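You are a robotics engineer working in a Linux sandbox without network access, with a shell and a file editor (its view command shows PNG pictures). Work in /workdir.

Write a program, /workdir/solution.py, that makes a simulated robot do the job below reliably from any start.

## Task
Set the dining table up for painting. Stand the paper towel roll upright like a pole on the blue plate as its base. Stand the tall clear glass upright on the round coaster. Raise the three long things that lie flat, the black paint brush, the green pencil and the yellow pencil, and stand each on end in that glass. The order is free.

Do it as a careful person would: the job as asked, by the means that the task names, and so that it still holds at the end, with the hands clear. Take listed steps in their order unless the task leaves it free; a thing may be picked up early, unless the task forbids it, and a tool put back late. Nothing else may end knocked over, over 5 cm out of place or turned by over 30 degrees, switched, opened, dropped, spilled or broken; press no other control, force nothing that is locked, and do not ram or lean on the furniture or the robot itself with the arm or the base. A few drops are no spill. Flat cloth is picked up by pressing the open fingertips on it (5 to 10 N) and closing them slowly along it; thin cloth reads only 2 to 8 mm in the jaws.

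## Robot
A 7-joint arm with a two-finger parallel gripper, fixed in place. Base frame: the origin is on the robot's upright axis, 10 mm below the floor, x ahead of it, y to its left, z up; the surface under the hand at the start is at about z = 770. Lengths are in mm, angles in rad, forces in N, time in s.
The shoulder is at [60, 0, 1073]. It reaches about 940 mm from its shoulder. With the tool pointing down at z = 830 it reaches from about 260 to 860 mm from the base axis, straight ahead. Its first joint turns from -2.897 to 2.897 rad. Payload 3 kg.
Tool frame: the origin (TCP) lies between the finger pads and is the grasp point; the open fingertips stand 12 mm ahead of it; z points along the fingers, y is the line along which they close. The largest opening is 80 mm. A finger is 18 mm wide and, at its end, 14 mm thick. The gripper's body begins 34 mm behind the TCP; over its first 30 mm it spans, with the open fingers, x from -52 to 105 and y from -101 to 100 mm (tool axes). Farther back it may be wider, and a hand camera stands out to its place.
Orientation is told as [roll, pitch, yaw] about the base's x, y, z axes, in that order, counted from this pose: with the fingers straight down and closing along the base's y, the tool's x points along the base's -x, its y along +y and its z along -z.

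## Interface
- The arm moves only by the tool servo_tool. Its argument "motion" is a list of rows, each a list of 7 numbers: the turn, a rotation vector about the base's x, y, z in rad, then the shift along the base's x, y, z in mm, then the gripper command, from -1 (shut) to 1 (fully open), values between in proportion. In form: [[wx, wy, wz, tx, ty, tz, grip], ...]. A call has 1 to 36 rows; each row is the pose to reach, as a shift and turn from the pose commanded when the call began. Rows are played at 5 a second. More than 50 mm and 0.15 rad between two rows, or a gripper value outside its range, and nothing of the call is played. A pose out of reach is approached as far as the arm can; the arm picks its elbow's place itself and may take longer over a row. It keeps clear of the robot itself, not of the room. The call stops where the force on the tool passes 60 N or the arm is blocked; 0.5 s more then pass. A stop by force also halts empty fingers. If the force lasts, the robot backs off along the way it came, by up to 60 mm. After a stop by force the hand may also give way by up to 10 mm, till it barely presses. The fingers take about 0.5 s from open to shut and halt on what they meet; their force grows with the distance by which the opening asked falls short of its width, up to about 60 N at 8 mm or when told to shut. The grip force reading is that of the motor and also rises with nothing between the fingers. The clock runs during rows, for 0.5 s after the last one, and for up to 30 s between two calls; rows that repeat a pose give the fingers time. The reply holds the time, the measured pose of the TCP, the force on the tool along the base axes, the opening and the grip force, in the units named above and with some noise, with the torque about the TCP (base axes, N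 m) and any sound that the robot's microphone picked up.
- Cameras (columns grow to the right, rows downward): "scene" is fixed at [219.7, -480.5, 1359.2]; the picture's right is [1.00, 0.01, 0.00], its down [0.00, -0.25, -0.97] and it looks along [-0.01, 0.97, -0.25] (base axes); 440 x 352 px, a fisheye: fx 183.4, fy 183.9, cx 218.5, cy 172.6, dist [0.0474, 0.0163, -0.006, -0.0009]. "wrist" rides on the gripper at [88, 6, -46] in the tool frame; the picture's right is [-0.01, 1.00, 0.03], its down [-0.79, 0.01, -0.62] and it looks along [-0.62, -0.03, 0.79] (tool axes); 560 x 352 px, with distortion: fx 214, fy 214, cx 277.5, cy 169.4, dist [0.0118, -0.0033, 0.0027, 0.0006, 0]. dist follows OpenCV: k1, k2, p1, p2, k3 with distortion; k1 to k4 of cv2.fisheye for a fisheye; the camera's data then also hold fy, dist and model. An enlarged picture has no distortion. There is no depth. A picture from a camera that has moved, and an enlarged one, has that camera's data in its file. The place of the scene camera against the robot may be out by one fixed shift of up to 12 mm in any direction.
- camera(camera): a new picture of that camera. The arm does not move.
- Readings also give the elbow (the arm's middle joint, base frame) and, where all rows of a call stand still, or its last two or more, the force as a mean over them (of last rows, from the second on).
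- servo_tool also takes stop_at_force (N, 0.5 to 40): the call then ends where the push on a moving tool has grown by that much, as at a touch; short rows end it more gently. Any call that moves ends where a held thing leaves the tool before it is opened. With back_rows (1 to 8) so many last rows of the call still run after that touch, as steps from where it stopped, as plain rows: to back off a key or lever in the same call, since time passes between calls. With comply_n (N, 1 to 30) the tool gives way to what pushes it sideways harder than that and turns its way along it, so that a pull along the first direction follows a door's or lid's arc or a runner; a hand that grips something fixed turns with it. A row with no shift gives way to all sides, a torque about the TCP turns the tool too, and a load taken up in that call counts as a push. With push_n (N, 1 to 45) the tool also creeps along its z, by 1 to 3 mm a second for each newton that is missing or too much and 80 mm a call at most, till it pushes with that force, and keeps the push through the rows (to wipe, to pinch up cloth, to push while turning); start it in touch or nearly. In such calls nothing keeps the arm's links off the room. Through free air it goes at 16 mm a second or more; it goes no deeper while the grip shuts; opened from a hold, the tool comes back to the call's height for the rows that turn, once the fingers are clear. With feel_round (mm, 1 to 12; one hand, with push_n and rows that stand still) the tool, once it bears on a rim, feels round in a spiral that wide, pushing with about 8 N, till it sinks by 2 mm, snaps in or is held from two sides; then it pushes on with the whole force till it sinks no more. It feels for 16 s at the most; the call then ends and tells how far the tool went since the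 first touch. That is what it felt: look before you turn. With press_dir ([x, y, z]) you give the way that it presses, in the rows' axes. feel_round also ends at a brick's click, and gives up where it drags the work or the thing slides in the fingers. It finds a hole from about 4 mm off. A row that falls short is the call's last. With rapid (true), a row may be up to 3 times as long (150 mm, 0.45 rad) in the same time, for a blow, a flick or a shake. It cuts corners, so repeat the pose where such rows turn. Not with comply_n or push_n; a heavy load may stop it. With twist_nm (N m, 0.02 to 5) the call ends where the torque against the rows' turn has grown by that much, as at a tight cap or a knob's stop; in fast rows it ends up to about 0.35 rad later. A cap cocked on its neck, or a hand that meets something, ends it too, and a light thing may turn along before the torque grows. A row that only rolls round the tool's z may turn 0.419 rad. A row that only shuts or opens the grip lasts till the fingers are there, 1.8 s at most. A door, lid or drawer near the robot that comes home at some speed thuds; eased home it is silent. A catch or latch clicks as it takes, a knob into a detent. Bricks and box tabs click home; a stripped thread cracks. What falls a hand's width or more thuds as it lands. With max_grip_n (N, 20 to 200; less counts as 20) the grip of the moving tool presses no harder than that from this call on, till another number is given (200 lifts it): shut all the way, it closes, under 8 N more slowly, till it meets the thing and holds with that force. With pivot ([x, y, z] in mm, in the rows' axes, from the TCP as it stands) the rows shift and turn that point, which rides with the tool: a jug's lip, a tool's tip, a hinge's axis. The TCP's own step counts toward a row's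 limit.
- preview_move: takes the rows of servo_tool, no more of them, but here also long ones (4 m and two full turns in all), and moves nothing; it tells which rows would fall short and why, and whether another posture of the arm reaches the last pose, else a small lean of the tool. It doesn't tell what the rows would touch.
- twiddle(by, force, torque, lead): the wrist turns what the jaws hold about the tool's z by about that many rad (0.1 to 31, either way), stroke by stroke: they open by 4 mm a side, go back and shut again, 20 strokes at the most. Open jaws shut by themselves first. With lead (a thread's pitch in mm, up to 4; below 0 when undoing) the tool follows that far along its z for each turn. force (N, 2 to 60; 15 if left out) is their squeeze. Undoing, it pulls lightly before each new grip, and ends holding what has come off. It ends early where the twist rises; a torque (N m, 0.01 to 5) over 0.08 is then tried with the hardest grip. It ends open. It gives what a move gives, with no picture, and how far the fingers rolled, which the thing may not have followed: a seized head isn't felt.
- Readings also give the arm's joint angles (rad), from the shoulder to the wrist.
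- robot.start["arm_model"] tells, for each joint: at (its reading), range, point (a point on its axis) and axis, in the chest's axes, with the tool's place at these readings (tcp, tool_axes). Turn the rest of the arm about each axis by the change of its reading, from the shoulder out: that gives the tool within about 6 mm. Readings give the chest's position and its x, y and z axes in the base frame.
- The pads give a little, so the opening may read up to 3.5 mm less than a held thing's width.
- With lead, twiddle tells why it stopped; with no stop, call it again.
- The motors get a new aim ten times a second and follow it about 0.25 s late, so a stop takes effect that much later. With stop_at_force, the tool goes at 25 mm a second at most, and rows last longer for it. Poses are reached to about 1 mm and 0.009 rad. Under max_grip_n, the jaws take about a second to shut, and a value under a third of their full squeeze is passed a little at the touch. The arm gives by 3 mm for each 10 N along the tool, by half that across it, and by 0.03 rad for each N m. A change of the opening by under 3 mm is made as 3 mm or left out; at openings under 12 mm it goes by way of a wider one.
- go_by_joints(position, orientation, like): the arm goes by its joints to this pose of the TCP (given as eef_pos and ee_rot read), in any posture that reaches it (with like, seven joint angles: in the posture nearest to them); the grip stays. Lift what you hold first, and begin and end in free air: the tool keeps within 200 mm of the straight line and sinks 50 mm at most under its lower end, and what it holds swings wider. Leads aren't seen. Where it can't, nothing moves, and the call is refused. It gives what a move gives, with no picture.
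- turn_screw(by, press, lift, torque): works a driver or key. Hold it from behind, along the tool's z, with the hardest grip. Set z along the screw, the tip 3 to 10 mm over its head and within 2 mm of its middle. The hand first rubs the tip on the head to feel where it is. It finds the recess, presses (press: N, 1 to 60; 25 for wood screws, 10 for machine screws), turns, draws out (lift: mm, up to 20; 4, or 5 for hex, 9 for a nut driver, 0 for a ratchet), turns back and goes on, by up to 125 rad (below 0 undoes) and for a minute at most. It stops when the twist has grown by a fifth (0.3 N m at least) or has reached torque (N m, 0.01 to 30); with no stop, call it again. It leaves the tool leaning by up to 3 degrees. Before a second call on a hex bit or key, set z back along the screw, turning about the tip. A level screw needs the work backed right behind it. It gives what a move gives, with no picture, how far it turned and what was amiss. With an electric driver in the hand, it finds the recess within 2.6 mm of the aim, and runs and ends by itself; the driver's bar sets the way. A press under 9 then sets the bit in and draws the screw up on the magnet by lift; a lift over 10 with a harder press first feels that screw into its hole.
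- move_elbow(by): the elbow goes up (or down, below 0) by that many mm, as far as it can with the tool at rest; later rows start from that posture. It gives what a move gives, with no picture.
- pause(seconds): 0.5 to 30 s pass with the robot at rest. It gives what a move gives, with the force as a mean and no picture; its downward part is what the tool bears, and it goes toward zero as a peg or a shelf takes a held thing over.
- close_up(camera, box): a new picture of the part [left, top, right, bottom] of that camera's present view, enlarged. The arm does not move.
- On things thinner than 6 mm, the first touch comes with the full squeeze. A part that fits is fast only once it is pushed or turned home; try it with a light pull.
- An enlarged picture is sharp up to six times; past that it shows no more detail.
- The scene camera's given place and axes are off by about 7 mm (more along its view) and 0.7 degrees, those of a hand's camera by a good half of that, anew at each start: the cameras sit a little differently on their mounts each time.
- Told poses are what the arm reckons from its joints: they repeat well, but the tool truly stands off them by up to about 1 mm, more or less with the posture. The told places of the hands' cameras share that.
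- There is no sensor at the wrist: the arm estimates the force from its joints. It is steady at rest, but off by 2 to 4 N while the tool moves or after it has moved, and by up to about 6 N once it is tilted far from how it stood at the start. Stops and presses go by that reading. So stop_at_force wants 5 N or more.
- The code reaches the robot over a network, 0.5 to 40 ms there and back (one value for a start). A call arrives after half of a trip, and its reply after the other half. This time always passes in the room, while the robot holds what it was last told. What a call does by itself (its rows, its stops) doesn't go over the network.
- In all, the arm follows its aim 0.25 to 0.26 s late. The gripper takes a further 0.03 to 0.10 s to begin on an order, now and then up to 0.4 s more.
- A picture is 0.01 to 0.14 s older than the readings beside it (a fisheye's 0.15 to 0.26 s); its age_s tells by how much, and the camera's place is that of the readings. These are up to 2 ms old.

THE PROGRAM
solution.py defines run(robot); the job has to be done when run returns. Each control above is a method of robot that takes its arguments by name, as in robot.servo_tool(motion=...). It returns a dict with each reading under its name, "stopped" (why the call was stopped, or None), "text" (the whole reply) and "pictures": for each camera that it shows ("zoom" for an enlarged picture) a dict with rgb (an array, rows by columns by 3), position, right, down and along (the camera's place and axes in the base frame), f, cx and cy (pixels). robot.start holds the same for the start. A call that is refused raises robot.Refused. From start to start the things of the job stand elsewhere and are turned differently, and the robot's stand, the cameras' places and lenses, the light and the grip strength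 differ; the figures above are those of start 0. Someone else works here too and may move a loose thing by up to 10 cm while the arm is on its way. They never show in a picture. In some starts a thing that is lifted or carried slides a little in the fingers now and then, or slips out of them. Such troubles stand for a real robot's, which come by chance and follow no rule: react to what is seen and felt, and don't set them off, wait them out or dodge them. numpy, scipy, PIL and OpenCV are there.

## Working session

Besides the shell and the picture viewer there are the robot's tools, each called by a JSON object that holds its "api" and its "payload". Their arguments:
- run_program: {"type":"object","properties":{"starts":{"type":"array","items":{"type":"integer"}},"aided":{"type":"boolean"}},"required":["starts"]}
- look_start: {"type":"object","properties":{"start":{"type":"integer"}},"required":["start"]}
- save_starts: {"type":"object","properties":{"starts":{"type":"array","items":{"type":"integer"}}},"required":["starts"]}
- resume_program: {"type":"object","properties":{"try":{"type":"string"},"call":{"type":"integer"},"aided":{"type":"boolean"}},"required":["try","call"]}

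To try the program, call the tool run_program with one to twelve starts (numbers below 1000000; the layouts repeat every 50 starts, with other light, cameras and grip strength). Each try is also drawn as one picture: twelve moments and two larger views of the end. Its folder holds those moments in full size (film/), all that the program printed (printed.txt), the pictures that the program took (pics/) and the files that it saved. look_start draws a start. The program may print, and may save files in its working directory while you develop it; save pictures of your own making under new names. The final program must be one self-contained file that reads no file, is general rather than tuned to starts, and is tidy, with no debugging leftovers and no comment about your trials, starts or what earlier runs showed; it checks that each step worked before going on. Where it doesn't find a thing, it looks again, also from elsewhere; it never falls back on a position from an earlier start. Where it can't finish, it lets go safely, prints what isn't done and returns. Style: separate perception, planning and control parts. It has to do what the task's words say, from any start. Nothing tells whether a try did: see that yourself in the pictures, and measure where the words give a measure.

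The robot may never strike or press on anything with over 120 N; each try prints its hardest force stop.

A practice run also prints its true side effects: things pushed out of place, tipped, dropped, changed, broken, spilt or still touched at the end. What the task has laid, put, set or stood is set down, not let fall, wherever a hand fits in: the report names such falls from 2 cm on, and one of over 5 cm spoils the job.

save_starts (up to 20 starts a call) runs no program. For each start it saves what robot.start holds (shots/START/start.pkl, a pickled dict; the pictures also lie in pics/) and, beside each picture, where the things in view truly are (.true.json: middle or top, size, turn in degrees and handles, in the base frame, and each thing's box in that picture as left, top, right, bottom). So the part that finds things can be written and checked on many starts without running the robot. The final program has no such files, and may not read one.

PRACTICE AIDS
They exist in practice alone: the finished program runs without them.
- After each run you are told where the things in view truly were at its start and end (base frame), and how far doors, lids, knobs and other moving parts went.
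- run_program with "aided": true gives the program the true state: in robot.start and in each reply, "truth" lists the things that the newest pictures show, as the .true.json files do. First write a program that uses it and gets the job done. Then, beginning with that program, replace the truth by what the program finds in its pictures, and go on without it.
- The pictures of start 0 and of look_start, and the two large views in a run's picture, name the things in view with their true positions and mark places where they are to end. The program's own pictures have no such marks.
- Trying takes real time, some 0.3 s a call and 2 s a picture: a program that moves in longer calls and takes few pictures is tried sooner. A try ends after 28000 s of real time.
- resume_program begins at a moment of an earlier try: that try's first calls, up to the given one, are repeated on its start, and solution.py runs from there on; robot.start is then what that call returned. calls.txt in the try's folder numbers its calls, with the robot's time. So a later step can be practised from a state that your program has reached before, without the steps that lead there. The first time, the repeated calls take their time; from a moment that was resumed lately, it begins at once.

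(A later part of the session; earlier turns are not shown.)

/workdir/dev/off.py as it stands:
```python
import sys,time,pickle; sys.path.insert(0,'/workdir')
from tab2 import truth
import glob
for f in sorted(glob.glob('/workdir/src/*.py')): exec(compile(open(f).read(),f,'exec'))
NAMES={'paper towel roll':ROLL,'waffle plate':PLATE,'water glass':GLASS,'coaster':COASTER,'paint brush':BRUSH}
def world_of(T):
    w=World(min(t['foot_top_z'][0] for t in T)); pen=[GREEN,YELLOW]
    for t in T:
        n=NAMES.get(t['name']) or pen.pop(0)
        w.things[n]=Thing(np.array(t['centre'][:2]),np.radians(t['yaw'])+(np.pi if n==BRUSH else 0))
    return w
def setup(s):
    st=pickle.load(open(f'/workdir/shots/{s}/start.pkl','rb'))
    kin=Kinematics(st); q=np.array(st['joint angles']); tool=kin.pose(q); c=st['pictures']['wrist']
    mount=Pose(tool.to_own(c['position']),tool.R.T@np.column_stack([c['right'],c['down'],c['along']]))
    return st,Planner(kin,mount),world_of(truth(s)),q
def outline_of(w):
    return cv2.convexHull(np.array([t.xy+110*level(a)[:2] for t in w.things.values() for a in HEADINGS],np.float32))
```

```bash
cd /workdir && cat dev/build.sh && wc -l src/*.py && ls runs | tail -5 && cat src/1_head.py src/3_planning.py
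```

```text
#!/bin/sh
cd /workdir && cat src/*.py > solution.py && if [ "$1" != final ]; then cat dev/rec.py >> solution.py; fi; python -c "import ast;ast.parse(open('solution.py').read())"; wc -l solution.py
   210 src/1_head.py
   555 src/2_perception.py
   667 src/3_planning.py
   151 src/4_control.py
   575 src/5_job.py
  2158 total
054_start1384
054_start1634
054_start1877
054_start2334
054_start534
"""Set the dining table up for painting.

The towel roll goes onto the plate, the glass onto the coaster, and the two pencils and the
brush are stood in the glass.  Lengths are in mm, angles in rad, forces in N.

Parts: the things and geometry, perception, planning, control, the job.
"""
import copy
import heapq
import itertools
from dataclasses import dataclass, field, replace
from typing import NamedTuple

import cv2
import numpy as np
from scipy import ndimage, optimize
from scipy.spatial.transform import Rotation

# ======================================================================================
# The things and geometry
# ======================================================================================

ROLL, PLATE, GLASS, COASTER = "towel roll", "plate", "glass", "coaster"
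BRUSH, GREEN, YELLOW = "brush", "green pencil", "yellow pencil"
PENCILS = (GREEN, YELLOW)
STICKS = (GREEN, YELLOW, BRUSH)
BASE_OF = {ROLL: PLATE, GLASS: COASTER}

RADIUS = {ROLL: 80.0, PLATE: 100.0, GLASS: 35.0, COASTER: 48.0}
HEIGHT = {ROLL: 279.0, PLATE: 21.0, GLASS: 140.0, COASTER: 7.0,
          BRUSH: 17.0, GREEN: 7.6, YELLOW: 7.6}
LENGTH = {BRUSH: 220.0, GREEN: 172.0, YELLOW: 172.0}
SEAT = {PLATE: 14.0, COASTER: 7.0}      # height at which a base carries its load
CENTRED = {ROLL: 20.0, GLASS: 12.0}     # how far each may stand off the middle of its base
CORE_RADIUS = 19.5                      # of the hole in the roll's card tube
RING = {GLASS: 34.5, COASTER: 37.1}     # radius of the dark line that each of them shows
GLASS_FLOOR = 9.0                       # thickness of the glass's bottom
GLASS_FOOT = 29.0                       # and its radius
# The brush's half width along its length, from the bristles' end to the handle's end.
BRUSH_OUTLINE = np.array([[-108, 26.5], [-14, 25], [5, 19.5], [21, 13], [33, 10], [45, 11],
                          [69, 15], [85, 15.5], [101, 14], [109, 10], [114, 2]], float)
FERRULE = (-52.0, -14.0)                # where the brush's metal band begins and ends
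PAINTED = 135.0                         # length of a pencil's coloured part
SPREAD = {BRUSH: 80.0, GREEN: 45.0, YELLOW: 45.0}   # how far each may lean out of the glass

UP = np.array([0.0, 0.0, 1.0])
CORNERS = np.array(list(itertools.product((-1.0, 1.0), repeat=3)))
SHOULDER = np.array([60.0, 0.0, 1073.0])
TOOL_AT_ZERO = np.diag([-1.0, 1.0, -1.0])
ROUGH_TABLE = 770.0


def turn(vector):
    """Rotation matrix of a rotation vector."""
    return Rotation.from_rotvec(vector).as_matrix()


def turn_between(start, end):
    """Rotation vector, in base axes, that takes the axes `start` to `end`."""
    return Rotation.from_matrix(end @ np.swapaxes(start, -1, -2)).as_rotvec()


def level(heading):
    """Horizontal unit vector."""
    return np.array([np.cos(heading), np.sin(heading), 0.0])


def at_height(xy, z):
    return np.array([xy[0], xy[1], z], float)


def bearing(xy):
    """Direction in which the shoulder sees a place."""
    return float(np.arctan2(xy[1] - SHOULDER[1], xy[0] - SHOULDER[0]))


def wrapped(angle):
    return (angle + np.pi) % (2 * np.pi) - np.pi


def distance(a, b):
    """Horizontal distance."""
    return float(np.hypot(a[0] - b[0], a[1] - b[1]))


def circle(radius, count=24):
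    """Points of a level circle round the origin."""
    return np.array([radius * level(a) for a in np.linspace(0, 2 * np.pi, count, endpoint=False)])


def hand_axes(heading, tilt):
    """Tool axes with the fingers down and the camera on the side of `heading`; then the
    fingers lean towards `heading` by `tilt`."""
    return turn([0, 0, heading]) @ turn([0, -tilt, 0]) @ np.diag([1.0, -1.0, -1.0])


class Pose(NamedTuple):
    """A place and axes (the columns of R) in the base frame."""
    p: np.ndarray
    R: np.ndarray

    def shifted(self, by):
        return Pose(self.p + by, self.R)

    def raised(self, by):
        return self.shifted(by * UP)

    def carrying(self, other):
        """The pose in the base frame of `other`, which is given in this one's frame."""
        return Pose(self.to_base(other.p), self.R @ other.R)

    def to_base(self, points):
        return np.asarray(points) @ self.R.T + self.p

    def to_own(self, points):
        return (np.asarray(points) - self.p) @ self.R


def tool_pose(reading):
    R = Rotation.from_euler("xyz", reading["ee_rot"]).as_matrix() @ TOOL_AT_ZERO
    return Pose(np.array(reading["eef_pos"], float), R)


def steps_along(poses, stride, swing):
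    """Poses along the straight legs from poses[0] on, at most `stride` and `swing` apart."""
    steps = []
    for a, b in zip(poses, poses[1:]):
        shift, twist = b.p - a.p, turn_between(a.R, b.R)
        count = int(np.ceil(max(np.linalg.norm(shift) / stride,
                                np.linalg.norm(twist) / swing, 1e-6)))
        steps += [Pose(a.p + shift * k / count, turn(twist * k / count) @ a.R)
                  for k in range(1, count + 1)]
    return steps


@dataclass
class Thing:
    """Where a thing is: its middle and, for a lying one, its direction (for the brush, towards
    the handle's end)."""
    xy: np.ndarray
    heading: float = 0.0


@dataclass
class World:
    """What is known of the table and the things on it."""
    table: float
    things: dict = field(default_factory=dict)
    standing: dict = field(default_factory=dict)   # ends of the sticks, from the glass's foot
    lifted: set = field(default_factory=set)       # sticks that were taken off the table
    outline: np.ndarray = None                     # of the part of the table top that was seen
    wood: np.ndarray = None                        # the table top's colour

    def off_base(self, name):
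        """How far a thing is from the middle of its base, if it has one and both are known."""
        if not {name, BASE_OF.get(name)} <= set(self.things):
            return np.inf
        return distance(self.things[name].xy, self.things[BASE_OF[name]].xy)

    def is_centred(self, name):
        return self.off_base(name) < CENTRED[name]

    def overlaps_base(self, name):
        return name in BASE_OF and self.off_base(name) < RADIUS[name] + RADIUS[BASE_OF[name]] - 8

    def foot_of(self, name):
        seat = SEAT[BASE_OF[name]] if self.overlaps_base(name) else 0.0
        return at_height(self.things[name].xy, self.table + seat)

    def top_of(self, name):
        return self.foot_of(name) + HEIGHT[name] * UP

    def with_thing(self, name, thing):
        return replace(self, things={**self.things, name: thing})

    def with_placed(self, name):
        """This world with the roll or the glass on its base."""
        return self.with_thing(name, self.things[BASE_OF[name]])

    def with_upright(self, name):
        """This world with a stick standing in the middle of the glass."""
        ends = np.outer([GLASS_FLOOR, GLASS_FLOOR + LENGTH[name]], UP)
        return replace(self, standing={**self.standing, name: ends})

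    def solid_of(self, name, spare=3.0):
        """Points round a standing thing and what stands in it."""
        foot, ring = self.foot_of(name), circle(RADIUS[name] + spare)
        inside = [circle(SPREAD[stick]) + LENGTH[stick] * UP
                  for stick in self.standing if name == GLASS]
        return foot + np.vstack([ring, ring + HEIGHT[name] * UP, *inside])

    def inside_table(self, xy):
        """How far a place lies inside the table's edge."""
        return cv2.pointPolygonTest(self.outline, (float(xy[0]), float(xy[1])), True)

    def table_bearing(self):
        """Direction of the middle of the table's part that is in reach."""
        arc = SHOULDER + circle(600.0, 120)
        depth = np.array([self.inside_table(place) for place in arc])
        return bearing(arc[depth >= min(depth.max(), 0)].mean(0))


class Trouble(Exception):
    """A step did not go as planned."""


class NoWay(Trouble):
    """The arm can't get there without touching something."""


# ======================================================================================
# Planning
# ======================================================================================

HEADROOM = 800.0        # the arm stays this near the table top, under the lamp
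MAST, MAST_RADIUS = np.array([-165.0, 165.0]), 10.0     # it rises from the robot's stand
MAST_HEAD, MAST_HEAD_RADIUS = np.array([[-120.0, 115.0, 1545.0], [-120.0, 210.0, 1545.0]]), 55.0
HEADINGS = np.arange(24) * np.pi / 12
NO_LOAD = np.zeros((0, 4))
OPENING = {ROLL: 76.0, GLASS: 80.0, BRUSH: 72.0, GREEN: 26.0, YELLOW: 26.0}
# The brush is held so high that the fingers stay over the tops of the pencils in the glass.
HOLD_FROM_MIDDLE = {BRUSH: 78.0, GREEN: 68.0, YELLOW: 68.0}
STICK_TILTS = (0.1, 0.3, 0.5, 0.7)
STICK_HOVER = 60.0
CLEARANCE = 15.0        # under the carried roll or glass: a drop from there doesn't topple it
LOW = 30.0              # they are carried over lower things and round taller ones
# For tilts of the hand: how deep under the top of the roll or glass the TCP can be, and how far
# short of its axis.
COLUMN_HOLDS = {ROLL: [(0.0, 16, 0), (0.35, 12, 0), (0.6, 7, 0), (1.0, -6, 12)],
                GLASS: [(0.0, 20, 0), (0.35, 17, 0), (0.6, 11, 0), (0.8, 7, 0), (1.0, 14, 8)]}
FIRM_TILTS = {ROLL: (0.0, 0.15, 0.3, 0.42), GLASS: (0.1, 0.3, 0.45, 0.6)}
SHALLOW_TILTS = {ROLL: (0.52, 0.6), GLASS: (0.8, 1.0)}


class Kinematics:
    """Forward and inverse kinematics of the arm, for many postures at once."""

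    def __init__(self, start):
        model = start["arm_model"]
        chest, origin = np.array(start["chest axes"]).T, np.array(start["chest position"])
        self.zero = np.array(model["at"])
        self.low, self.high = np.array(model["range"]).T
        self.low[1] = max(self.low[1], -1.0)     # the elbow doesn't go far back
        self.low[3] = max(self.low[3], 0.55)     # and is never quite stretched
        self.high[3] = min(self.high[3], 2.82)   # or quite folded
        self.points = np.array(model["point"]) @ chest.T + origin
        axes = np.array(model["axis"]) @ chest.T
        self.axes = axes / np.linalg.norm(axes, axis=1, keepdims=True)
        self.tcp = chest @ np.array(model["tcp"]) + origin
        self.tool = Rotation.from_matrix(chest @ np.array(model["tool_axes"]).T).as_matrix()
        self.skew = np.array([np.cross(np.eye(3), axis) for axis in self.axes])

    def forward(self, joints):
        """TCPs, tool axes, and a point on and the direction of each joint's axis."""
        angles = (np.atleast_2d(joints) - self.zero)[:, :, None, None]
        R, t = np.tile(np.eye(3), (len(angles), 1, 1)), np.zeros((len(angles), 3))
        points, axes = [], []
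        for i, K in enumerate(self.skew):
            points.append(R @ self.points[i] + t)
            axes.append(R @ self.axes[i])
            R = R @ (np.eye(3) + np.sin(angles[:, i]) * K + (1 - np.cos(angles[:, i])) * (K @ K))
            t = points[-1] - R @ self.points[i]
        return R @ self.tcp + t, R @ self.tool, np.stack(points, 1), np.stack(axes, 1)

    def pose(self, joints):
        p, R, _, _ = self.forward(joints)
        return Pose(p[0], R[0])

    def inverse(self, p, R, joints, rounds, relax=0):
        """Postures for the poses, from the seeds `joints`, and whether they reach them.
        In the first `relax` rounds the spare freedom moves towards an easy posture."""
        q = np.array(np.atleast_2d(joints), float)
        for done in range(rounds + 1):
            tcp, tool, points, axes = self.forward(q)
            error = np.concatenate([(p - tcp) / 500, turn_between(tool, R)], 1)
            if done == rounds:
                break
            Jt = np.concatenate([np.cross(axes, tcp[:, None] - points) / 500, axes], 2)
            J = Jt.transpose(0, 2, 1)
            pull = np.zeros_like(q)
            if done < relax:
                pull = np.clip(0.03 / (q - self.low) ** 2 - 0.03 / (self.high - q) ** 2, -.3, .3)
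                pull[:, 2] -= 0.3 * q[:, 2]
            wanted = error[..., None] - J @ pull[..., None]
            step = pull + (Jt @ np.linalg.solve(J @ Jt + 5e-4 * np.eye(6), wanted))[..., 0]
            step *= 0.4 / np.maximum(np.abs(step).max(1, keepdims=True), 0.4)
            q = np.clip(q + step, self.low + 0.07, self.high - 0.07)
        return q, np.linalg.norm(error, axis=1) < 2e-3

    def strain(self, q):
        """How awkward postures are."""
        margin = np.minimum(q - self.low, self.high - q)
        return ((0.12 / np.maximum(margin, 0.02)).sum(-1)
                + 0.3 * np.abs(q[..., 2]) + 0.1 * np.abs(q[..., 4]))


def hand_balls(opening):
    """Balls (x, y, z, radius in the tool frame) that fill out the hand and the wrist."""
    balls = [(0, y, -53, 20) for y in np.linspace(-84, 84, 7)]
    balls += [(0, y, -80, 29) for y in np.linspace(-76, 76, 5)]
    for side in (-1, 1):
        balls += [(0, side * (opening / 2 + 7), 3, 10), (0, side * (opening / 2 + 17), -22, 12),
                  (-8, side * 90, -44, 12), (8, side * 90, -44, 12),
                  (-41, side * 12, -57, 15), (-41, side * 12, -74, 15), (0, side * 65, -118, 28)]
    balls += [(93, 0, -61, 25), (55, 0, -82, 13)]
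    balls += [(0, 0, -130, 48), (0, 0, -180, 50), (0, 0, -228, 50)]
    return np.array(balls, float)


def stick_balls(name, pose):
    """Balls that fill out a stick with that pose."""
    radius = HEIGHT[name] / 2
    along = np.linspace(-1, 1, 17) * (LENGTH[name] / 2 - radius)
    rows = [0 * along]
    if name == BRUSH:
        rows += [side * (np.interp(along, *BRUSH_OUTLINE.T) - radius) for side in (-1, 1)]
    centres = np.vstack([np.column_stack([along, across, 0 * along]) for across in rows])
    return np.column_stack([pose.to_base(centres), np.full(len(centres), radius)])


class Obstacles:
    """The room round the arm: the table top, the headroom, the robot's mast, and upright columns
    for the things.  A tall thing that has not been found yet may stand anywhere."""

    def __init__(self, world, without=()):
        self.table, self.ceiling = world.table, world.table + HEADROOM
        self.floor = world.table + max(HEIGHT[name] * (name not in world.things)
                                       for name in (ROLL, GLASS))
        columns = [(SHOULDER[0], SHOULDER[1], 110.0, SHOULDER[2] + 60)]
        for name, thing in world.things.items():
            if name in without:
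                continue
            top = world.top_of(name)
            if name == BRUSH:
                columns += [(*(top + s * level(thing.heading))[:2],
                             np.interp(s, *BRUSH_OUTLINE.T) + 2, top[2])
< truncated lines 351-645 >
...t=set(world.things) - {ROLL, GLASS} | {name})
        target = world.top_of(name)
        rim = circle(RADIUS.get(name, 100.0), 12)
        reach = 330.0 if name not in BASE_OF else 260.0 if slanted else 210.0
        moves = []
        for heading, tilt, aside, farther in itertools.product(
                HEADINGS[::2], (-0.15, 0.0) if slanted else (-0.15, 0.15, 0.45, 0.7),
                (-0.5, 0.5) if len(load) else (0.0,), (1.0, 1.35)):
            pose = self.view_pose(target, heading, tilt, reach * farther, aside)
            eye = pose.to_base(self.mount.p)
            slant = 0.0 if slanted else np.arctan2(distance(eye, target), eye[2] - target[2])
            cost = 2.0 * slant ** 2 + 2.0 * (farther - 1)
            cost += 6.0 * np.sqrt(screens.hidden(eye, target + rim).mean())
            cost += sum(6.0 * max(0.0, 1 - distance(eye, old) / (0.7 * reach)) for old in unlike)
            moves.append(Move([pose], cost))
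        balls = np.vstack([hand_balls(80), load]) + [0, 0, 0, 30]
        return self.ranked(moves, Obstacles(world), balls, near)

    # ---- the roll and the glass ----------------------------------------------------------

    def column_moves(self, world, name, thing, holds, hover, near=()):
        """Ways down onto the roll or glass standing as `thing`, for holds (tilt, side)."""
        top = world.with_thing(name, thing).top_of(name)
        easiest = 0.15 if name == ROLL else 0.3
        moves = []
        for heading, (tilt, side) in itertools.product(HEADINGS, holds):
            grasp = column_grasp(name, top, heading, tilt, side)
            moves.append(Move([grasp.raised(hover), grasp], 4.0 * (tilt - easiest) ** 2,
                              heading, tilt, side))
        return self.ranked(moves, Obstacles(world, without=[name]),
                           hand_balls(OPENING[name]), near)

    def column_step(self, world, name, joints):
        """A grasp of the roll or glass and where to carry it, or None.  If it stands partly
        on its base or can't be gripped firmly where it is, it is set on a bare place first."""
        goal, firm = world.things[BASE_OF[name]], FIRM_TILTS[name]
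        pick = not world.overlaps_base(name) and self.column_pick(world, name, goal, firm, joints)
        if pick:
            return pick, goal
        for spot in self.free_spots(world, name, world.things[name].xy)[:24:3]:
            if self.column_pick(world.with_thing(name, spot), name, goal, firm, joints):
                pick = self.column_pick(world, name, spot, firm + SHALLOW_TILTS[name], joints)
                if pick:
                    return pick, spot
        pick = self.column_pick(world, name, goal, firm + SHALLOW_TILTS[name], joints)
        return pick and (pick, goal)

    def column_pick(self, world, name, goal, tilts, joints):
        """A grasp of the roll or glass from which it can be carried to `goal`, or None."""
        holds = list(itertools.product(tilts, (-1, 1) if name == ROLL else (0,)))
        picks = self.column_moves(world, name, world.things[name], holds, 65.0, [joints])
        places = self.column_moves(world, name, goal, holds, 50.0)
        pairs = sorted(((pick.cost + place.cost + 0.4 * abs(pick.joints[6] - place.joints[6]), i)
                        for i, pick in enumerate(picks) for place in places
                        if (pick.tilt, pick.side) == (place.tilt, place.side)))
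        for i in list(dict.fromkeys(i for _, i in pairs))[:8]:
            pick = picks[i]
            held = self.tracked(pick.joints, pick.poses, Obstacles(world, without=[name]))
            if held is None:
                continue
            carry = self.column_carry(world, name, goal, pick, pick.poses[-1], held)
            if carry:
                return replace(pick, cost=pick.cost + carry.cost)
        return None

    def column_carry(self, world, name, goal, hold, start, joints):
        """A low way for the held roll or glass, if it can be over bare table, from just lifted
        to set down at `goal`; or None."""
        obstacles = Obstacles(world, without=[name])
        clutter = Obstacles(world, without=[name, BASE_OF[name]])
        balls, radius = hand_balls(OPENING[name]), RADIUS[name]
        seat = world.with_thing(name, goal).foot_of(name)[2] - world.table
        best = None
        for route in self._routes(world, name, goal, hold, start):
            if best and route.cost >= best.cost:
                break
            end = route.poses[-1]
            p, R = stacked([start, *steps_along(route.poses, 15.0, 0.1)])
            column = (p + R @ held_column(name, hold.tilt, hold.side))[:, :2]
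            p[:, 2] = end.p[2] - seat + CLEARANCE + obstacles.hurdles(column, radius)
            cost = float(route.cost + 0.01 * clutter.hurdles(column, radius).sum()
                         + crowding(obstacles.hand_gap(p, R, balls).min())
                         + crowding(obstacles.column_gap(column, radius, LOW) + 2))
            poses = list(map(Pose, p, R))
            if (cost < (best.cost if best else np.inf)
                    and self.tracked(joints, [start, *poses[::2]], obstacles) is not None):
                best = replace(route, poses=[*poses, end], cost=cost)
        return best

    def _routes(self, world, name, goal, hold, start):
        """Two straight legs that take the held roll or glass to `goal`, the cheapest first."""
        held = held_column(name, hold.tilt, hold.side)
        origin = start.to_base(held)
        middle = (origin + at_height(goal.xy, origin[2])) / 2
        vias = middle + np.vstack([circle(0, 1), *(circle(r, 12) for r in (60, 130, 210, 300))])
        routes = []
        for place in self.column_moves(world, name, goal, [(hold.tilt, hold.side)], 50.0)[:12]:
            end = place.poses[-1]
            swing = turn_between(start.R, end.R)
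            halfway = turn(swing / 2) @ start.R
            for via in vias:
                detour = distance(origin, via) + distance(via, goal.xy) - distance(origin, goal.xy)
                routes.append(Move([start, Pose(via - halfway @ held, halfway), end],
                                   place.cost + 0.4 * np.linalg.norm(swing) + detour / 150))
        return sorted(routes, key=lambda route: route.cost)

    def roll_tipping(self, world, joints):
        """For a roll too far away to be gripped, a way to hook a fingertip into its core, tip it
        towards the robot till the fingers fit round its wall, and stand it up there; or None."""
        obstacles, top = Obstacles(world, without=[ROLL]), world.top_of(ROLL)
        moves = []
        for side, aside, nearer in itertools.product((-1, 1), (-0.4, 0.0, 0.4), (70.0, 100.0)):
            out, heading = level(bearing(top) + aside), bearing(top) + 0.85 * side
            hook = column_grasp(ROLL, top, bearing(top) + 0.5 * side, 1.0, side)
            grasp = Pose(column_grasp(ROLL, top, heading, 1.0, side).p - 6.0 * UP,
                         hand_axes(heading, 0.3))
            edge = world.foot_of(ROLL) - RADIUS[ROLL] * out
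            tipped = Pose(edge, turn(0.23 * np.cross(out, UP))).carrying(grasp.shifted(-edge))
            stood = grasp.shifted(-nearer * out)
            room = obstacles.column_gap((top - nearer * out)[None, :2], RADIUS[ROLL])
            moves.append(Move([hook.raised(50), hook, tipped, stood.raised(12), stood],
                              abs(aside) + float(crowding(room)), heading, 0.3, side))
        moves = self.ranked(moves, obstacles, hand_balls(OPENING[ROLL]), [joints])
        return moves[0] if moves else None

    def rockings(self, world, pose, joints):
        """Other tilts that the hand can take on the spot, with a finger in the roll's core."""
        tilt, obstacles = np.arcsin(pose.R[2, 0]), Obstacles(world, without=[ROLL])
        rocked = [Pose(pose.p, pose.R @ turn([0, other - tilt, 0])) for other in (0.3, 0.15, 0.0)]
        return [other for other in rocked
                if self.tracked(joints, [pose, other], obstacles) is not None]

    # ---- the long things -----------------------------------------------------------------

    def _stick_grasps(self, world, name, thing, holds, near=()):
        """Ways down onto a stick lying as `thing`, for holds (flip, tilt, way back from its
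        middle); the fingers lean along the stick."""
        moves = []
        for flip, tilt, back in holds:
            heading = thing.heading + flip
            grasp = stick_grasp(world.table, thing.xy, heading, tilt, back)
            moves.append(Move([grasp.raised(STICK_HOVER), grasp.raised(35), grasp],
                              2.0 * (tilt - 0.4) ** 2, heading, tilt, back=back))
        return self.ranked(moves, Obstacles(world, without=[name]), hand_balls(OPENING[name]),
                           near, near_table=True)

    def _insertion_costs(self, world, name):
        """For each tilt of the grasp, what it costs to bring the stick into the glass."""
        return {tilt: min((move.cost for move in self.insertions(world, name, tilt)),
                          default=np.inf) for tilt in STICK_TILTS}

    def stick_pick(self, world, name, joints, then=None):
        """A grasp near the end that will be the top and that suits the glass, or None."""
        then = then or self._insertion_costs(world, name)
        flips = (0.0,) if name == BRUSH else (0.0, np.pi)
        holds = itertools.product(flips, [tilt for tilt in then if np.isfinite(then[tilt])],
                                  [HOLD_FROM_MIDDLE[name]])
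        picks = [replace(pick, cost=pick.cost + then[pick.tilt])
                 for pick in self._stick_grasps(world, name, world.things[name], holds, [joints])]
        return min(picks, key=lambda move: move.cost, default=None)

    def stick_shift(self, world, final, name, joints):
        """A grasp anywhere along a hemmed-in stick and a way to lay it down where it can be
        picked up in the world `final`; or None."""
        backs = (-80.0, -50.0, 50.0, 80.0) if name == BRUSH else (-60.0, -30.0, 0.0, 30.0, 60.0)
        thing = world.things[name]
        grasps = self._stick_grasps(world, name, thing,
                                    itertools.product((0.0, np.pi), STICK_TILTS, backs), [joints])
        if not grasps:
            return None
        grasp = min(grasps, key=lambda move: move.cost + abs(move.back) / 100)
        hold = (grasp.heading - thing.heading, grasp.tilt, grasp.back)
        then = self._insertion_costs(final, name)
        for laid in self.free_spots(world, name, thing.xy)[:40]:
            pick = self.stick_pick(final.with_thing(name, laid), name, joints, then)
            downs = pick and self._stick_grasps(world, name, laid, [hold], [grasp.joints])
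            if downs and pick.cost < min(then.values()) + 2.5 and downs[0].cost < 3:
                return grasp, downs[0]
        return None

    def ways_down(self, world, name, hold, joints):
        """Ways to lay a held stick on the bare table."""
        holds = [(flip, min(hold.tilt, STICK_TILTS[-1]), hold.back) for flip in (0.0, np.pi)]
        moves = [move for spot in self.free_spots(world, name, self.kin.pose(joints).p)[::3]
                 for move in self._stick_grasps(world, name, spot, holds, [joints])]
        return sorted(moves, key=lambda move: move.cost)

    def rake(self, world, name, joints):
        """A way to draw a stick that lies crosswise out of reach nearer, or None."""
        thing = world.things[name]
        heading = min((thing.heading + np.pi / 2, thing.heading - np.pi / 2),
                      key=lambda angle: abs(wrapped(angle - bearing(thing.xy))))
        beyond = 45.0 if name == BRUSH else 17.0
        moves = []
        for tilt, along, pull in itertools.product((0.25, 0.45, 0.65, 0.85), (-55.0, 0.0, 55.0),
                                                   (70.0, 110.0)):
            spot = thing.xy + along * level(thing.heading)[:2]
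            down = stick_grasp(world.table, spot, heading, tilt, -beyond)
            drawn = down.shifted(-pull * level(heading))
            if distance(down.p, SHOULDER) > 700 and world.inside_table(drawn.p) > beyond + 50:
                moves.append(Move([down.raised(STICK_HOVER), down, drawn],
                                  4.0 * tilt + (abs(along) - pull) / 100, heading, tilt))
        moves = self.ranked(moves, Obstacles(world, without=[name]), hand_balls(OPENING[name]),
                            [joints], near_table=True)
        return moves[0] if moves else None

    def insertions(self, world, name, tilt, near=()):
        """Ways to lower a stick, grasped with `tilt`, onto the glass's floor: high over it,
        at its rim, at its floor, and drawn back.  A pencil is stood against the wall, in line
        with the hand, which leaves the middle free for the flat brush."""
        held = held_stick(name, tilt, HOLD_FROM_MIDDLE[name])
        tip = held.to_base([LENGTH[name] / 2, 0, 0])
        if name == BRUSH:
            lines = [(0.0, 0.0, 0.0, 0.0), (0.0, 9.0, 4.0, 0.3), (np.pi, 9.0, 4.0, 0.3)]
        else:
            lines = [(side + off, 15.0, 26.0, 0.5 * abs(off) + 0.4 * (side == 0))
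                     for side in (0.0, np.pi) for off in (-0.7, 0.0, 0.7)]
        moves = []
        for heading in HEADINGS:
            options = []
            for side, low, high, cost in lines:
                out = level(heading + side)
                lean = (high - low) / (HEIGHT[GLASS] - GLASS_FLOOR)
                R = turn(lean * np.cross(UP, out)) @ hand_axes(heading, tilt - np.pi / 2)
                end = Pose(world.foot_of(GLASS) + GLASS_FLOOR * UP + low * out - R @ tip, R)
                cost += self._tightness(world, name, end, stick_balls(name, held))
                options.append(Move([end.raised(205), end.raised(140), end,
                                     end.shifted(-75 * R[:, 2])], cost, heading, tilt))
            moves += sorted(options, key=lambda move: move.cost)[:2]
        return self.ranked(moves, Obstacles(world, without=[GLASS]),
                           hand_balls(OPENING[name]), near)

    def _tightness(self, world, name, end, load):
        """Cost of how near the hand comes to the glass, and the hand and its load to what
        stands in it, on the way straight down to `end`."""
        glass = Obstacles(replace(world, things={GLASS: world.things[GLASS]}, standing={}))
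        hand = hand_balls(60 if name == BRUSH else 15)
        cost = crowding(glass.gap_to_things(end.to_base(hand[:, :3]), hand[:, 3]), roomy=12.0)
        for other, ends in world.standing.items():
            columns = np.insert(world.foot_of(GLASS) + np.linspace(*ends, 16), 2,
                                20.0 if other == BRUSH else 4.0, axis=1)
            for balls in (hand, load):
                gap = glass.gap_to_things(end.to_base(balls[:, :3]), balls[:, 3], columns)
                cost += 0.15 * np.clip(6.0 - gap, 0.0, 20.0)
        return float(cost)
```

```bash
cd /workdir && cat src/4_control.py && cat dev/t_plan.py
```

```text
# ======================================================================================
# Control
# ======================================================================================

TOUCH_LEAD = 0.6        # a touch is felt this far before the fingertips' told place


def floats(values):
    return [float(value) for value in values]


class Arm:
    """Moves the hand and the fingers and keeps the last readings."""

    def __init__(self, robot, planner):
        self.robot = robot
        self.planner = planner
        self.reading = robot.start
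        self.aim = self.pose            # the commanded pose, from which rows count
        self.opening = self.width       # the commanded opening
        self.load = NO_LOAD             # balls that fill out a held stick

    @property
    def pose(self):
        return tool_pose(self.reading)

    @property
    def joints(self):
        return np.array(self.reading["joint angles"], float)

    @property
    def width(self):
        return float(self.reading["gripper_width"])

    def _play(self, poses, **options):
        """Plays one row for each pose; True if none of them was cut short."""
        grip = float(np.clip(self.opening / 40 - 1, -1, 1))
        for first in range(0, len(poses), 36):
            part = poses[first:first + 36]
            rows = [floats([*turn_between(self.aim.R, pose.R), *(pose.p - self.aim.p), grip])
                    for pose in part]
            try:
                self.reading = self.robot.servo_tool(motion=rows, **options)
            except self.robot.Refused as refusal:
                raise Trouble(f"a move was refused: {refusal}") from refusal
            if not self._arrived(part[-1]):
                return False
        return True

    def _arrived(self, goal):
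        """Whether a call has ended at its goal, but for what the arm gives under load."""
        pose, load = self.pose, np.linalg.norm(self.reading["contact_force"])
        askew = np.linalg.norm(turn_between(pose.R, goal.R))
        arrived = (not self.reading["stopped"] and askew < 0.04 + load / 200
                   and np.linalg.norm(pose.p - goal.p) < 4.0 + 0.7 * load)
        self.aim = goal if arrived else Pose(pose.p, goal.R if askew < 0.015 else pose.R)
        return arrived

    def follow(self, *poses, speed=150.0):
        """Straight legs through the poses, at `speed` mm/s; True if the last was reached."""
        return self._play(steps_along([self.aim, *poses], speed / 5, speed / 1500))

    def move(self, *poses, speed=80.0):
        """Straight legs that must not be cut short."""
        if not self.follow(*poses, speed=speed):
            raise self._stop()

    def _stop(self):
        return Trouble(f"the arm was stopped: {self.reading['stopped'] or 'it fell short'}")

    def feel(self, *poses, force=5.0):
        """Goes slowly through the poses, most slowly to the last; True if it met something."""
        *first, last = self.aim, *poses
        steps = steps_along(first, 5.0, 0.05) + steps_along([first[-1], last], 2.0, 0.05)
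        return not self._play(steps, stop_at_force=force)

    def touch_down(self, goal, spare):
        """Goes to `goal` and up to `spare` below it till it bears on something.  Returns how
        high over `goal` it did, or None.  An early stop has to come twice to count."""
        stopped_at = None
        for _ in range(5):
            close = goal.raised(min(15.0, self.aim.p[2] - goal.p[2]))
            if not self.feel(close, goal.raised(-spare)):
                return None
            height = self.pose.p[2] - goal.p[2]
            if height < 2.5 or (stopped_at is not None and stopped_at - height < 2.0):
                break
            stopped_at = height
            self.follow(self.aim.raised(3))
        return float(height)

    def carry(self, poses):
        """Takes a held thing slowly through the poses.  Where that meets resistance, it feels
        whether the thing has slid down and bears on something."""
        for _ in range(8):
            if self._play(steps_along([self.aim, *poses], 30.0, 0.12), stop_at_force=6.0):
                return
            here = self.aim
            self.move(here.raised(6.0))
            if self.width < 2.5 or self.feel(here.raised(-4.0)):
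                break
            passed = np.argmin([distance(pose.p, here.p) for pose in poses])
            poses = poses[passed + 1:] or poses[-1:]
        raise Trouble("it slid in the fingers or met something")

    def open_to(self, opening):
        if opening != self.opening:
            self.opening = opening
            self._play([self.aim] * 2)

    def grip(self, force):
        self.opening = 0.0
        self._play([self.aim] * 3, max_grip_n=force)

    def holds_something(self):
        """Whether the shut fingers, once they have come to rest, stand apart."""
        self.reading = self.robot.pause(seconds=1.0)
        return self.opening == 0.0 and self.width > 2.5

    def travel(self, world, moves):
        """Goes through free air to the beginning of the first move to which there is a way,
        and returns that move."""
        balls = np.vstack([hand_balls(self.width), self.load])
        for move in moves[:6]:
            way = self.planner.way(self.joints, move.joints, Obstacles(world), balls)
            if way:
                self.swing(way)
                return move
        raise NoWay("the arm has no free way")

    def swing(self, postures):
        if not all(map(self._swing_to, postures)):
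            raise self._stop()

    def _swing_to(self, joints, may_halve=True):
        """One move in joint space; True if it arrived.  One that is refused is made in two
        halves, or else by rows."""
        kin = self.planner.kin
        goal = kin.pose(joints)
        angles = Rotation.from_matrix(goal.R @ TOOL_AT_ZERO).as_euler("xyz")
        try:
            self.reading = self.robot.go_by_joints(
                position=floats(goal.p), orientation=floats(angles), like=floats(joints))
        except self.robot.Refused:
            postures = np.linspace(self.joints, joints, 9)
            if may_halve:
                return self._swing_to(postures[4], False) and self._swing_to(joints, False)
            return self.follow(*map(kin.pose, postures[1:]))
        return self._arrived(goal)


exec(open('/workdir/dev/off.py').read())
for s in map(int,sys.argv[1:]):
    st,P,w,q=setup(s); t=time.time(); w.outline=outline_of(w)
    def f(w,n):
        r=P.column_step(w,n,q)
        if not r: return '   ---     '
        m,g=r; c=P.column_carry(w,n,g,m,m.poses[-1],P.tracked(m.joints,m.poses,Obstacles(w,[n])))
        return '%4.1f/%.2f%s%s'%(m.cost,m.tilt,' ' if g.foot else 'V','H' if c.poses[1].p[2]-c.poses[0].p[2]>100 else ' ')
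    wr=w.with_placed(ROLL); wg=w.with_placed(GLASS)
    print('%2d'%s,'RG',f(w,ROLL),f(wr,GLASS),'GR',f(w,GLASS),f(wg,ROLL),'r',*[int(distance(w.things[n].xy,SHOULDER)) for n in (ROLL,PLATE,GLASS,COASTER)],'%.0fs'%(time.time()-t),flush=True)
```

```bash
cd /workdir && sed -n 112,415p src/3_planning.py
```

```text
    """The room round the arm: the table top, the headroom, the robot's mast, and upright columns
    for the things.  A tall thing that has not been found yet may stand anywhere."""

    def __init__(self, world, without=()):
        self.table, self.ceiling = world.table, world.table + HEADROOM
        self.floor = world.table + max(HEIGHT[name] * (name not in world.things)
                                       for name in (ROLL, GLASS))
        columns = [(SHOULDER[0], SHOULDER[1], 110.0, SHOULDER[2] + 60)]
        for name, thing in world.things.items():
            if name in without:
                continue
            top = world.top_of(name)
            if name == BRUSH:
                columns += [(*(top + s * level(thing.heading))[:2],
                             np.interp(s, *BRUSH_OUTLINE.T) + 2, top[2])
                            for s in np.linspace(-100, 100, 13)]
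            elif name in PENCILS:
                columns += [(*(top + s * level(thing.heading))[:2], 5.0, top[2])
                            for s in np.linspace(-82, 82, 15)]
            else:
                columns.append((*top[:2], RADIUS[name] + 1, top[2] + 4 * (name == PLATE)))
            if name == GLASS:
                floor = world.foot_of(GLASS)[2] + GLASS_FLOOR
                columns += [(*thing.xy, SPREAD[stick], floor + LENGTH[stick])
                            for stick in world.standing]
        self.columns = np.array(columns)

    def gap_to_things(self, centres, radii, columns=None):
        """Least gap of each set of balls (sets x balls x 3)."""
        x, y, radius, top = (self.columns if columns is None else columns).T
        across = np.hypot(centres[..., 0, None] - x, centres[..., 1, None] - y) - radius
        above = centres[..., 2, None] - top
        gaps = (np.hypot(np.maximum(across, 0), np.maximum(above, 0))
                + np.minimum(np.maximum(across, above), 0))
        return (gaps.min(-1) - radii).min(-1)

    def gap_to_room(self, centres, radii):
        gaps = [centres[..., 2] - self.floor, self.ceiling - centres[..., 2],
                np.linalg.norm(centres[..., :2] - MAST, axis=-1) - MAST_RADIUS,
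                *(np.linalg.norm(centres - ball, axis=-1) - MAST_HEAD_RADIUS for ball in MAST_HEAD)]
        return (np.min(gaps, 0) - radii).min(-1)

    def hand_gap(self, p, R, balls, near_table=False):
        centres = balls[:, :3] @ np.swapaxes(R, -1, -2) + p[:, None]
        gap = self.gap_to_things(centres, balls[:, 3])
        return gap if near_table else np.minimum(gap, self.gap_to_room(centres, balls[:, 3]))

    def arm_gap(self, points, axes):
        elbow, wrist, along, across = points[:, 3], points[:, 5], axes[:, 4], axes[:, 5]
        centres = np.stack([elbow, wrist - 290 * along, wrist - 200 * along,
                            wrist - 110 * along + 55 * across, wrist + 70 * across, wrist], 1)
        radii = np.array([105.0, 80.0, 75.0, 60.0, 62.0, 62.0])
        gap = self.gap_to_room(centres, radii)
        if len(self.columns) > 1:
            gap = np.minimum(gap, self.gap_to_things(centres, radii, self.columns[1:]))
        return gap

    def _sideways(self, places, radius):
        """Gaps of an upright column at some places to all the others, and their heights."""
        x, y, other, top = self.columns.T
        return np.hypot(places[:, :1] - x, places[:, 1:] - y) - other - radius, top - self.table

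    def column_gap(self, places, radius, taller_than=0.0):
        gaps, heights = self._sideways(places, radius)
        return gaps[:, heights > taller_than].min()

    def hurdles(self, places, radius):
        """How much a carried column has to rise at some places to get over the low things."""
        gaps, heights = self._sideways(places, radius)
        slopes = heights + 3.0 - 1.5 * np.maximum(gaps - 15.0, 0.0)
        return slopes.max(1, where=heights < LOW, initial=0.0)

    def hidden(self, eye, targets):
        """For each target, whether a thing stands between it and the eye."""
        rays = targets[:, None] + np.linspace(0.1, 1, 16)[:, None] * (eye - targets)[:, None]
        return self.gap_to_things(rays, 0.0) < 0


@dataclass
class Move:
    """Straight legs through `poses`; `joints` is the posture at the first of them."""
    poses: list
    cost: float = 0.0
    heading: float = 0.0
    tilt: float = 0.0
    side: int = 0
    back: float = 0.0
    joints: np.ndarray = None


def crowding(gap, roomy=35.0):
    """Cost of passing something by the gap."""
    return np.where(gap < 3.0, np.inf, 4.0 * np.clip(1 - gap / roomy, 0, 1) ** 2)


def stacked(poses):
    return np.array([pose.p for pose in poses]), np.array([pose.R for pose in poses])


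def stick_grasp(table, middle, heading, tilt, back):
    """The hand astride a lying stick, `back` from its middle, the fingertips on the table."""
    rise = 12.0 * np.cos(tilt) + 9.0 * np.sin(tilt)
    return Pose(at_height(middle, table + rise) - back * level(heading), hand_axes(heading, tilt))


def held_stick(name, tilt, back):
    """A grasped stick in the tool frame; its own x runs along it, away from the fingers."""
    tool = stick_grasp(0.0, (0.0, 0.0), 0.0, tilt, back)
    return Pose(tool.to_own(HEIGHT[name] / 2 * UP), tool.R.T)


def held_column(name, tilt, side):
    """The middle of the grasped roll's or glass's top, in the tool frame."""
    tilts, depths, shorts = np.transpose(COLUMN_HOLDS[name])
    return np.array([np.interp(tilt, tilts, shorts), -48.5 * side,
                     np.interp(tilt, tilts, depths)]) @ hand_axes(0.0, tilt)


def column_grasp(name, top, heading, tilt, side):
    """The hand on the roll's wall, one finger in its core, or across the glass's rim."""
    R = hand_axes(heading, tilt)
    return Pose(top - R @ held_column(name, tilt, side), R)


class Planner:
    """Chooses grasps, viewpoints and ways that the arm reaches without touching anything."""

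    def __init__(self, kinematics, camera_mount):
        self.kin = kinematics
        self.mount = camera_mount
        self.random = np.random.default_rng(0)

    # ---- judging moves -------------------------------------------------------------------

    def ranked(self, moves, obstacles, balls, near=(), near_table=False):
        """The moves that can be made, with their postures, the cheapest first."""
        if not moves:
            return []
        stages = [stacked([move.poses[k] for move in moves]) for k in range(len(moves[0].poses))]
        gap = np.min([obstacles.hand_gap(p, R, balls, near_table) for p, R in stages], 0)
        cost = np.array([move.cost for move in moves]) + crowding(gap)
        p, R = stages[-1]
        in_reach = np.linalg.norm(p - 210 * R[:, :, 2] - SHOULDER, axis=1) < 810
        seeds = np.array([(0, 0.3, 0, 1.8, q5, 0.9, q7)
                          for q5 in (-1.3, 0, 1.3) for q7 in (-2.6, 0.8)])
        owner = np.repeat(np.flatnonzero(in_reach & np.isfinite(cost)), len(seeds))
        if not len(owner):
            return []
        q = np.tile(seeds, (len(owner) // len(seeds), 1))
        q[:, 0] = [bearing(place) for place in p[owner]]
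        worst = np.zeros(len(q))
        for k, (p, R) in enumerate(reversed(stages)):
            q, reached = self.kin.inverse(p[owner], R[owner], q, *((8, 0) if k else (36, 26)))
            _, _, points, axes = self.kin.forward(q)
            here = self.kin.strain(q) + crowding(obstacles.arm_gap(points, axes))
            worst = np.maximum(worst, np.where(reached, here, np.inf))
        total = cost[owner] + worst
        for posture in near:
            total += 0.12 * np.abs(q - posture).max(1)
        best = {}
        for i in np.argsort(total):
            if np.isfinite(total[i]) and owner[i] not in best:
                best[owner[i]] = replace(moves[owner[i]], cost=float(total[i]), joints=q[i])
        return list(best.values())

    def tracked(self, joints, poses, obstacles):
        """Posture after straight legs through the poses, or None if the arm can't follow."""
        q = np.atleast_2d(joints)
        for pose in steps_along(poses, 40.0, 0.2):
            q, reached = self.kin.inverse(pose.p, pose.R, q, 6)
            _, _, points, axes = self.kin.forward(q)
            if not reached[0] or obstacles.arm_gap(points, axes)[0] < 0:
                return None
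        return q[0]

    # ---- ways through free air -----------------------------------------------------------

    def _gaps(self, postures, obstacles, balls):
        p, R, points, axes = self.kin.forward(postures)
        return np.minimum(obstacles.hand_gap(p, R, balls), obstacles.arm_gap(points, axes))

    def _detours(self, joints):
        """Postures above and below the given one, with the arm drawn in, and turned ahead."""
        pose = self.kin.pose(joints)
        inwards = np.sign(480 - distance(pose.p, SHOULDER)) * level(bearing(pose.p))
        places = np.array([pose.p + up * UP + back * inwards for up, back in
                           ((40, 0), (100, 0), (180, 40), (60, 120), (280, 120), (-50, 60))])
        q, _ = self.kin.inverse(places, pose.R, np.tile(joints, (len(places), 1)), 10)
        folded = np.array([bearing(pose.p), -0.2, 0, 2.0, 0, 1.2, joints[6]])
        return [*q, folded, np.concatenate([folded[:4], joints[4:]]),
                joints - [0, 0.3, 0, 0.2, 0, 0, 0],
                joints - [0.4 * bearing(pose.p), 0, 0, 0, 0, 0, 0]]

    def way(self, start, goal, obstacles, balls):
        """Postures that lead from start to goal, joined by straight lines in joint space."""
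        nodes = np.array([start, goal, *self._detours(start), *self._detours(goal)])
        for margin, extra in ((50.0, 0), (35.0, 22), (20.0, 0), (8.0, 22)):
            scattered = nodes[:extra] + self.random.normal(0, 0.3, (extra, 7))
            nodes = np.vstack([nodes, scattered])
            nodes[2:] = np.clip(nodes[2:], self.kin.low + 0.1, self.kin.high - 0.1)
            path = self._shortest(nodes, margin, obstacles, balls)
            if path:
                return [q for a, b in zip(path, path[1:])
                        for q in self._short_hops(nodes[a], nodes[b])]
        return None

    def _shortest(self, nodes, margin, obstacles, balls):
        """Numbers of the nodes on the shortest way from node 0 to node 1 that keeps the margin
        (or, near those two, the gap that they have)."""
        at_node = self._gaps(nodes, obstacles, balls)
        usable = {1, *np.flatnonzero(at_node > margin)}
        needed = np.minimum(margin, at_node - 3)
        queue = [(0.0, [0])]
        while queue:
            length, path = heapq.heappop(queue)
            here = path[-1]
            if len(path) > 1:
                if here not in usable:
                    continue
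                before = path[-2]
                count = int(np.abs(nodes[here] - nodes[before]).max() / 0.03) + 3
                gaps = self._gaps(np.linspace(nodes[before], nodes[here], count), obstacles, balls)
                if (gaps < np.interp(np.linspace(0, 1, count), [0, 0.4, 0.6, 1],
                                     [needed[before], margin, margin, needed[here]])).any():
                    continue
            if here == 1:
                return path
            usable.discard(here)
            for other in usable:
                hop = 0.7 + np.linalg.norm(nodes[other] - nodes[here])
                heapq.heappush(queue, (length + hop, path + [other]))
        return None

    def way_round_mast(self, joints):
        """If the forearm is hooked behind the mast, postures that take it farther on, draw the
        wrist in over the shoulder, and turn it to the front there."""
        _, _, points, axes = self.kin.forward(joints)
        wrist, left = points[0, 5, :2], axes[0, 5, :2]
        if bearing(wrist) < bearing(MAST) - 0.7 or (MAST - wrist) @ left > 60.0:
            return []
        postures = np.array([joints, joints + [0.75, 0, 0, 0, 0, 0, 0],
                             *((first, second, 0.0, 2.3, 0.0, 0.6 - second, joints[6])
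                               for first, second in ((2.6, -1.3), (1.0, -1.3), (1.0, -0.6)))])
        return [q for a, b in zip(postures, postures[1:]) for q in self._short_hops(a, b)]

    def _short_hops(self, a, b):
        """Cuts a joint move into hops in which the TCP keeps near the straight line."""
        p = self.kin.forward(np.linspace(a, b, 15))[0]
        bulge = np.linalg.norm(p - np.linspace(p[0], p[-1], 15), axis=1).max()
        if bulge < 160 and p[:, 2].min() > min(p[0, 2], p[-1, 2]) - 35:
            return [b]
        return self._short_hops(a, (a + b) / 2) + self._short_hops((a + b) / 2, b)

    # ---- bare places ---------------------------------------------------------------------

    def _bare_places(self, world, obstacles, room, length=0.0):
        """Places within easy reach that have `room` round a line pointing away from the robot."""
        along = np.linspace(-0.45, 0.45, 7) * length
        for out, angle in itertools.product(range(420, 790, 60), np.linspace(-2.6, 2.6, 53)):
            covered = SHOULDER[:2] + np.outer(out + along, level(angle)[:2])
            if (min(map(world.inside_table, covered)) > room
                    and obstacles.column_gap(covered, room) > 0):
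                yield Thing(covered.mean(0), angle)

    def free_spots(self, world, name, near):
        """The thing on bare places of the table, the nearest to `near` first."""
        spots = self._bare_places(world, Obstacles(world, without=[name]),
                                  RADIUS.get(name, 35.0) + 20.0, LENGTH.get(name, 0.0))
        return sorted(spots, key=lambda spot: distance(spot.xy, near))

    def table_touches(self, world, joints):
        """Ways to set the fingertips on the bare table, well away from all things."""
        obstacles = Obstacles(world)
        moves = []
        for spot in self._bare_places(world, obstacles, 50.0):
            touch = stick_grasp(world.table, spot.xy, spot.heading + np.pi, 0.1, 0.0)
            room = obstacles.column_gap(spot.xy[None], 0.0)
            moves.append(Move([touch.raised(STICK_HOVER), touch],
                              abs(distance(spot.xy, SHOULDER) - 540) / 200 - min(room, 160) / 50))
        return self.ranked(moves, obstacles, hand_balls(80), [joints], near_table=True)

    # ---- viewpoints ----------------------------------------------------------------------

    def view_pose(self, target, heading, tilt, reach, aside=0.0):
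        """The pose from which the camera sees the target `reach` away, `aside` off its axis."""
        ray = self.mount.R @ np.array([np.sin(aside), -0.1, np.cos(aside)])
        R = hand_axes(heading, tilt)
        return Pose(target - R @ (self.mount.p + reach * ray / np.linalg.norm(ray)), R)

    def overview(self, world, direction, joints):
        """High views from near the robot outwards."""
        place = at_height(SHOULDER + 400 * level(direction), world.table + 450)
        moves = [Move([Pose(place, hand_axes(direction + np.pi, 0.2))])]
        return self.ranked(moves, Obstacles(world), hand_balls(80), [joints])

    def cross_view(self, world, aside, out, heading, tilt, joints):
        """High views of the table, `aside` of its middle's direction and about `out` from the
        shoulder, with the hand turned against that direction by about `heading`."""
        direction = world.table_bearing() + aside
        moves = []
        for nearer, off, lean in itertools.product((0, 80), (-0.3, 0, 0.3), (-0.2, 0, 0.2)):
            target = at_height(SHOULDER + (out - nearer) * level(direction), world.table)
            pose = self.view_pose(target, direction + heading + off, tilt + lean, 500)
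            moves.append(Move([pose], nearer / 100 + abs(off) + 3 * abs(lean)))
```

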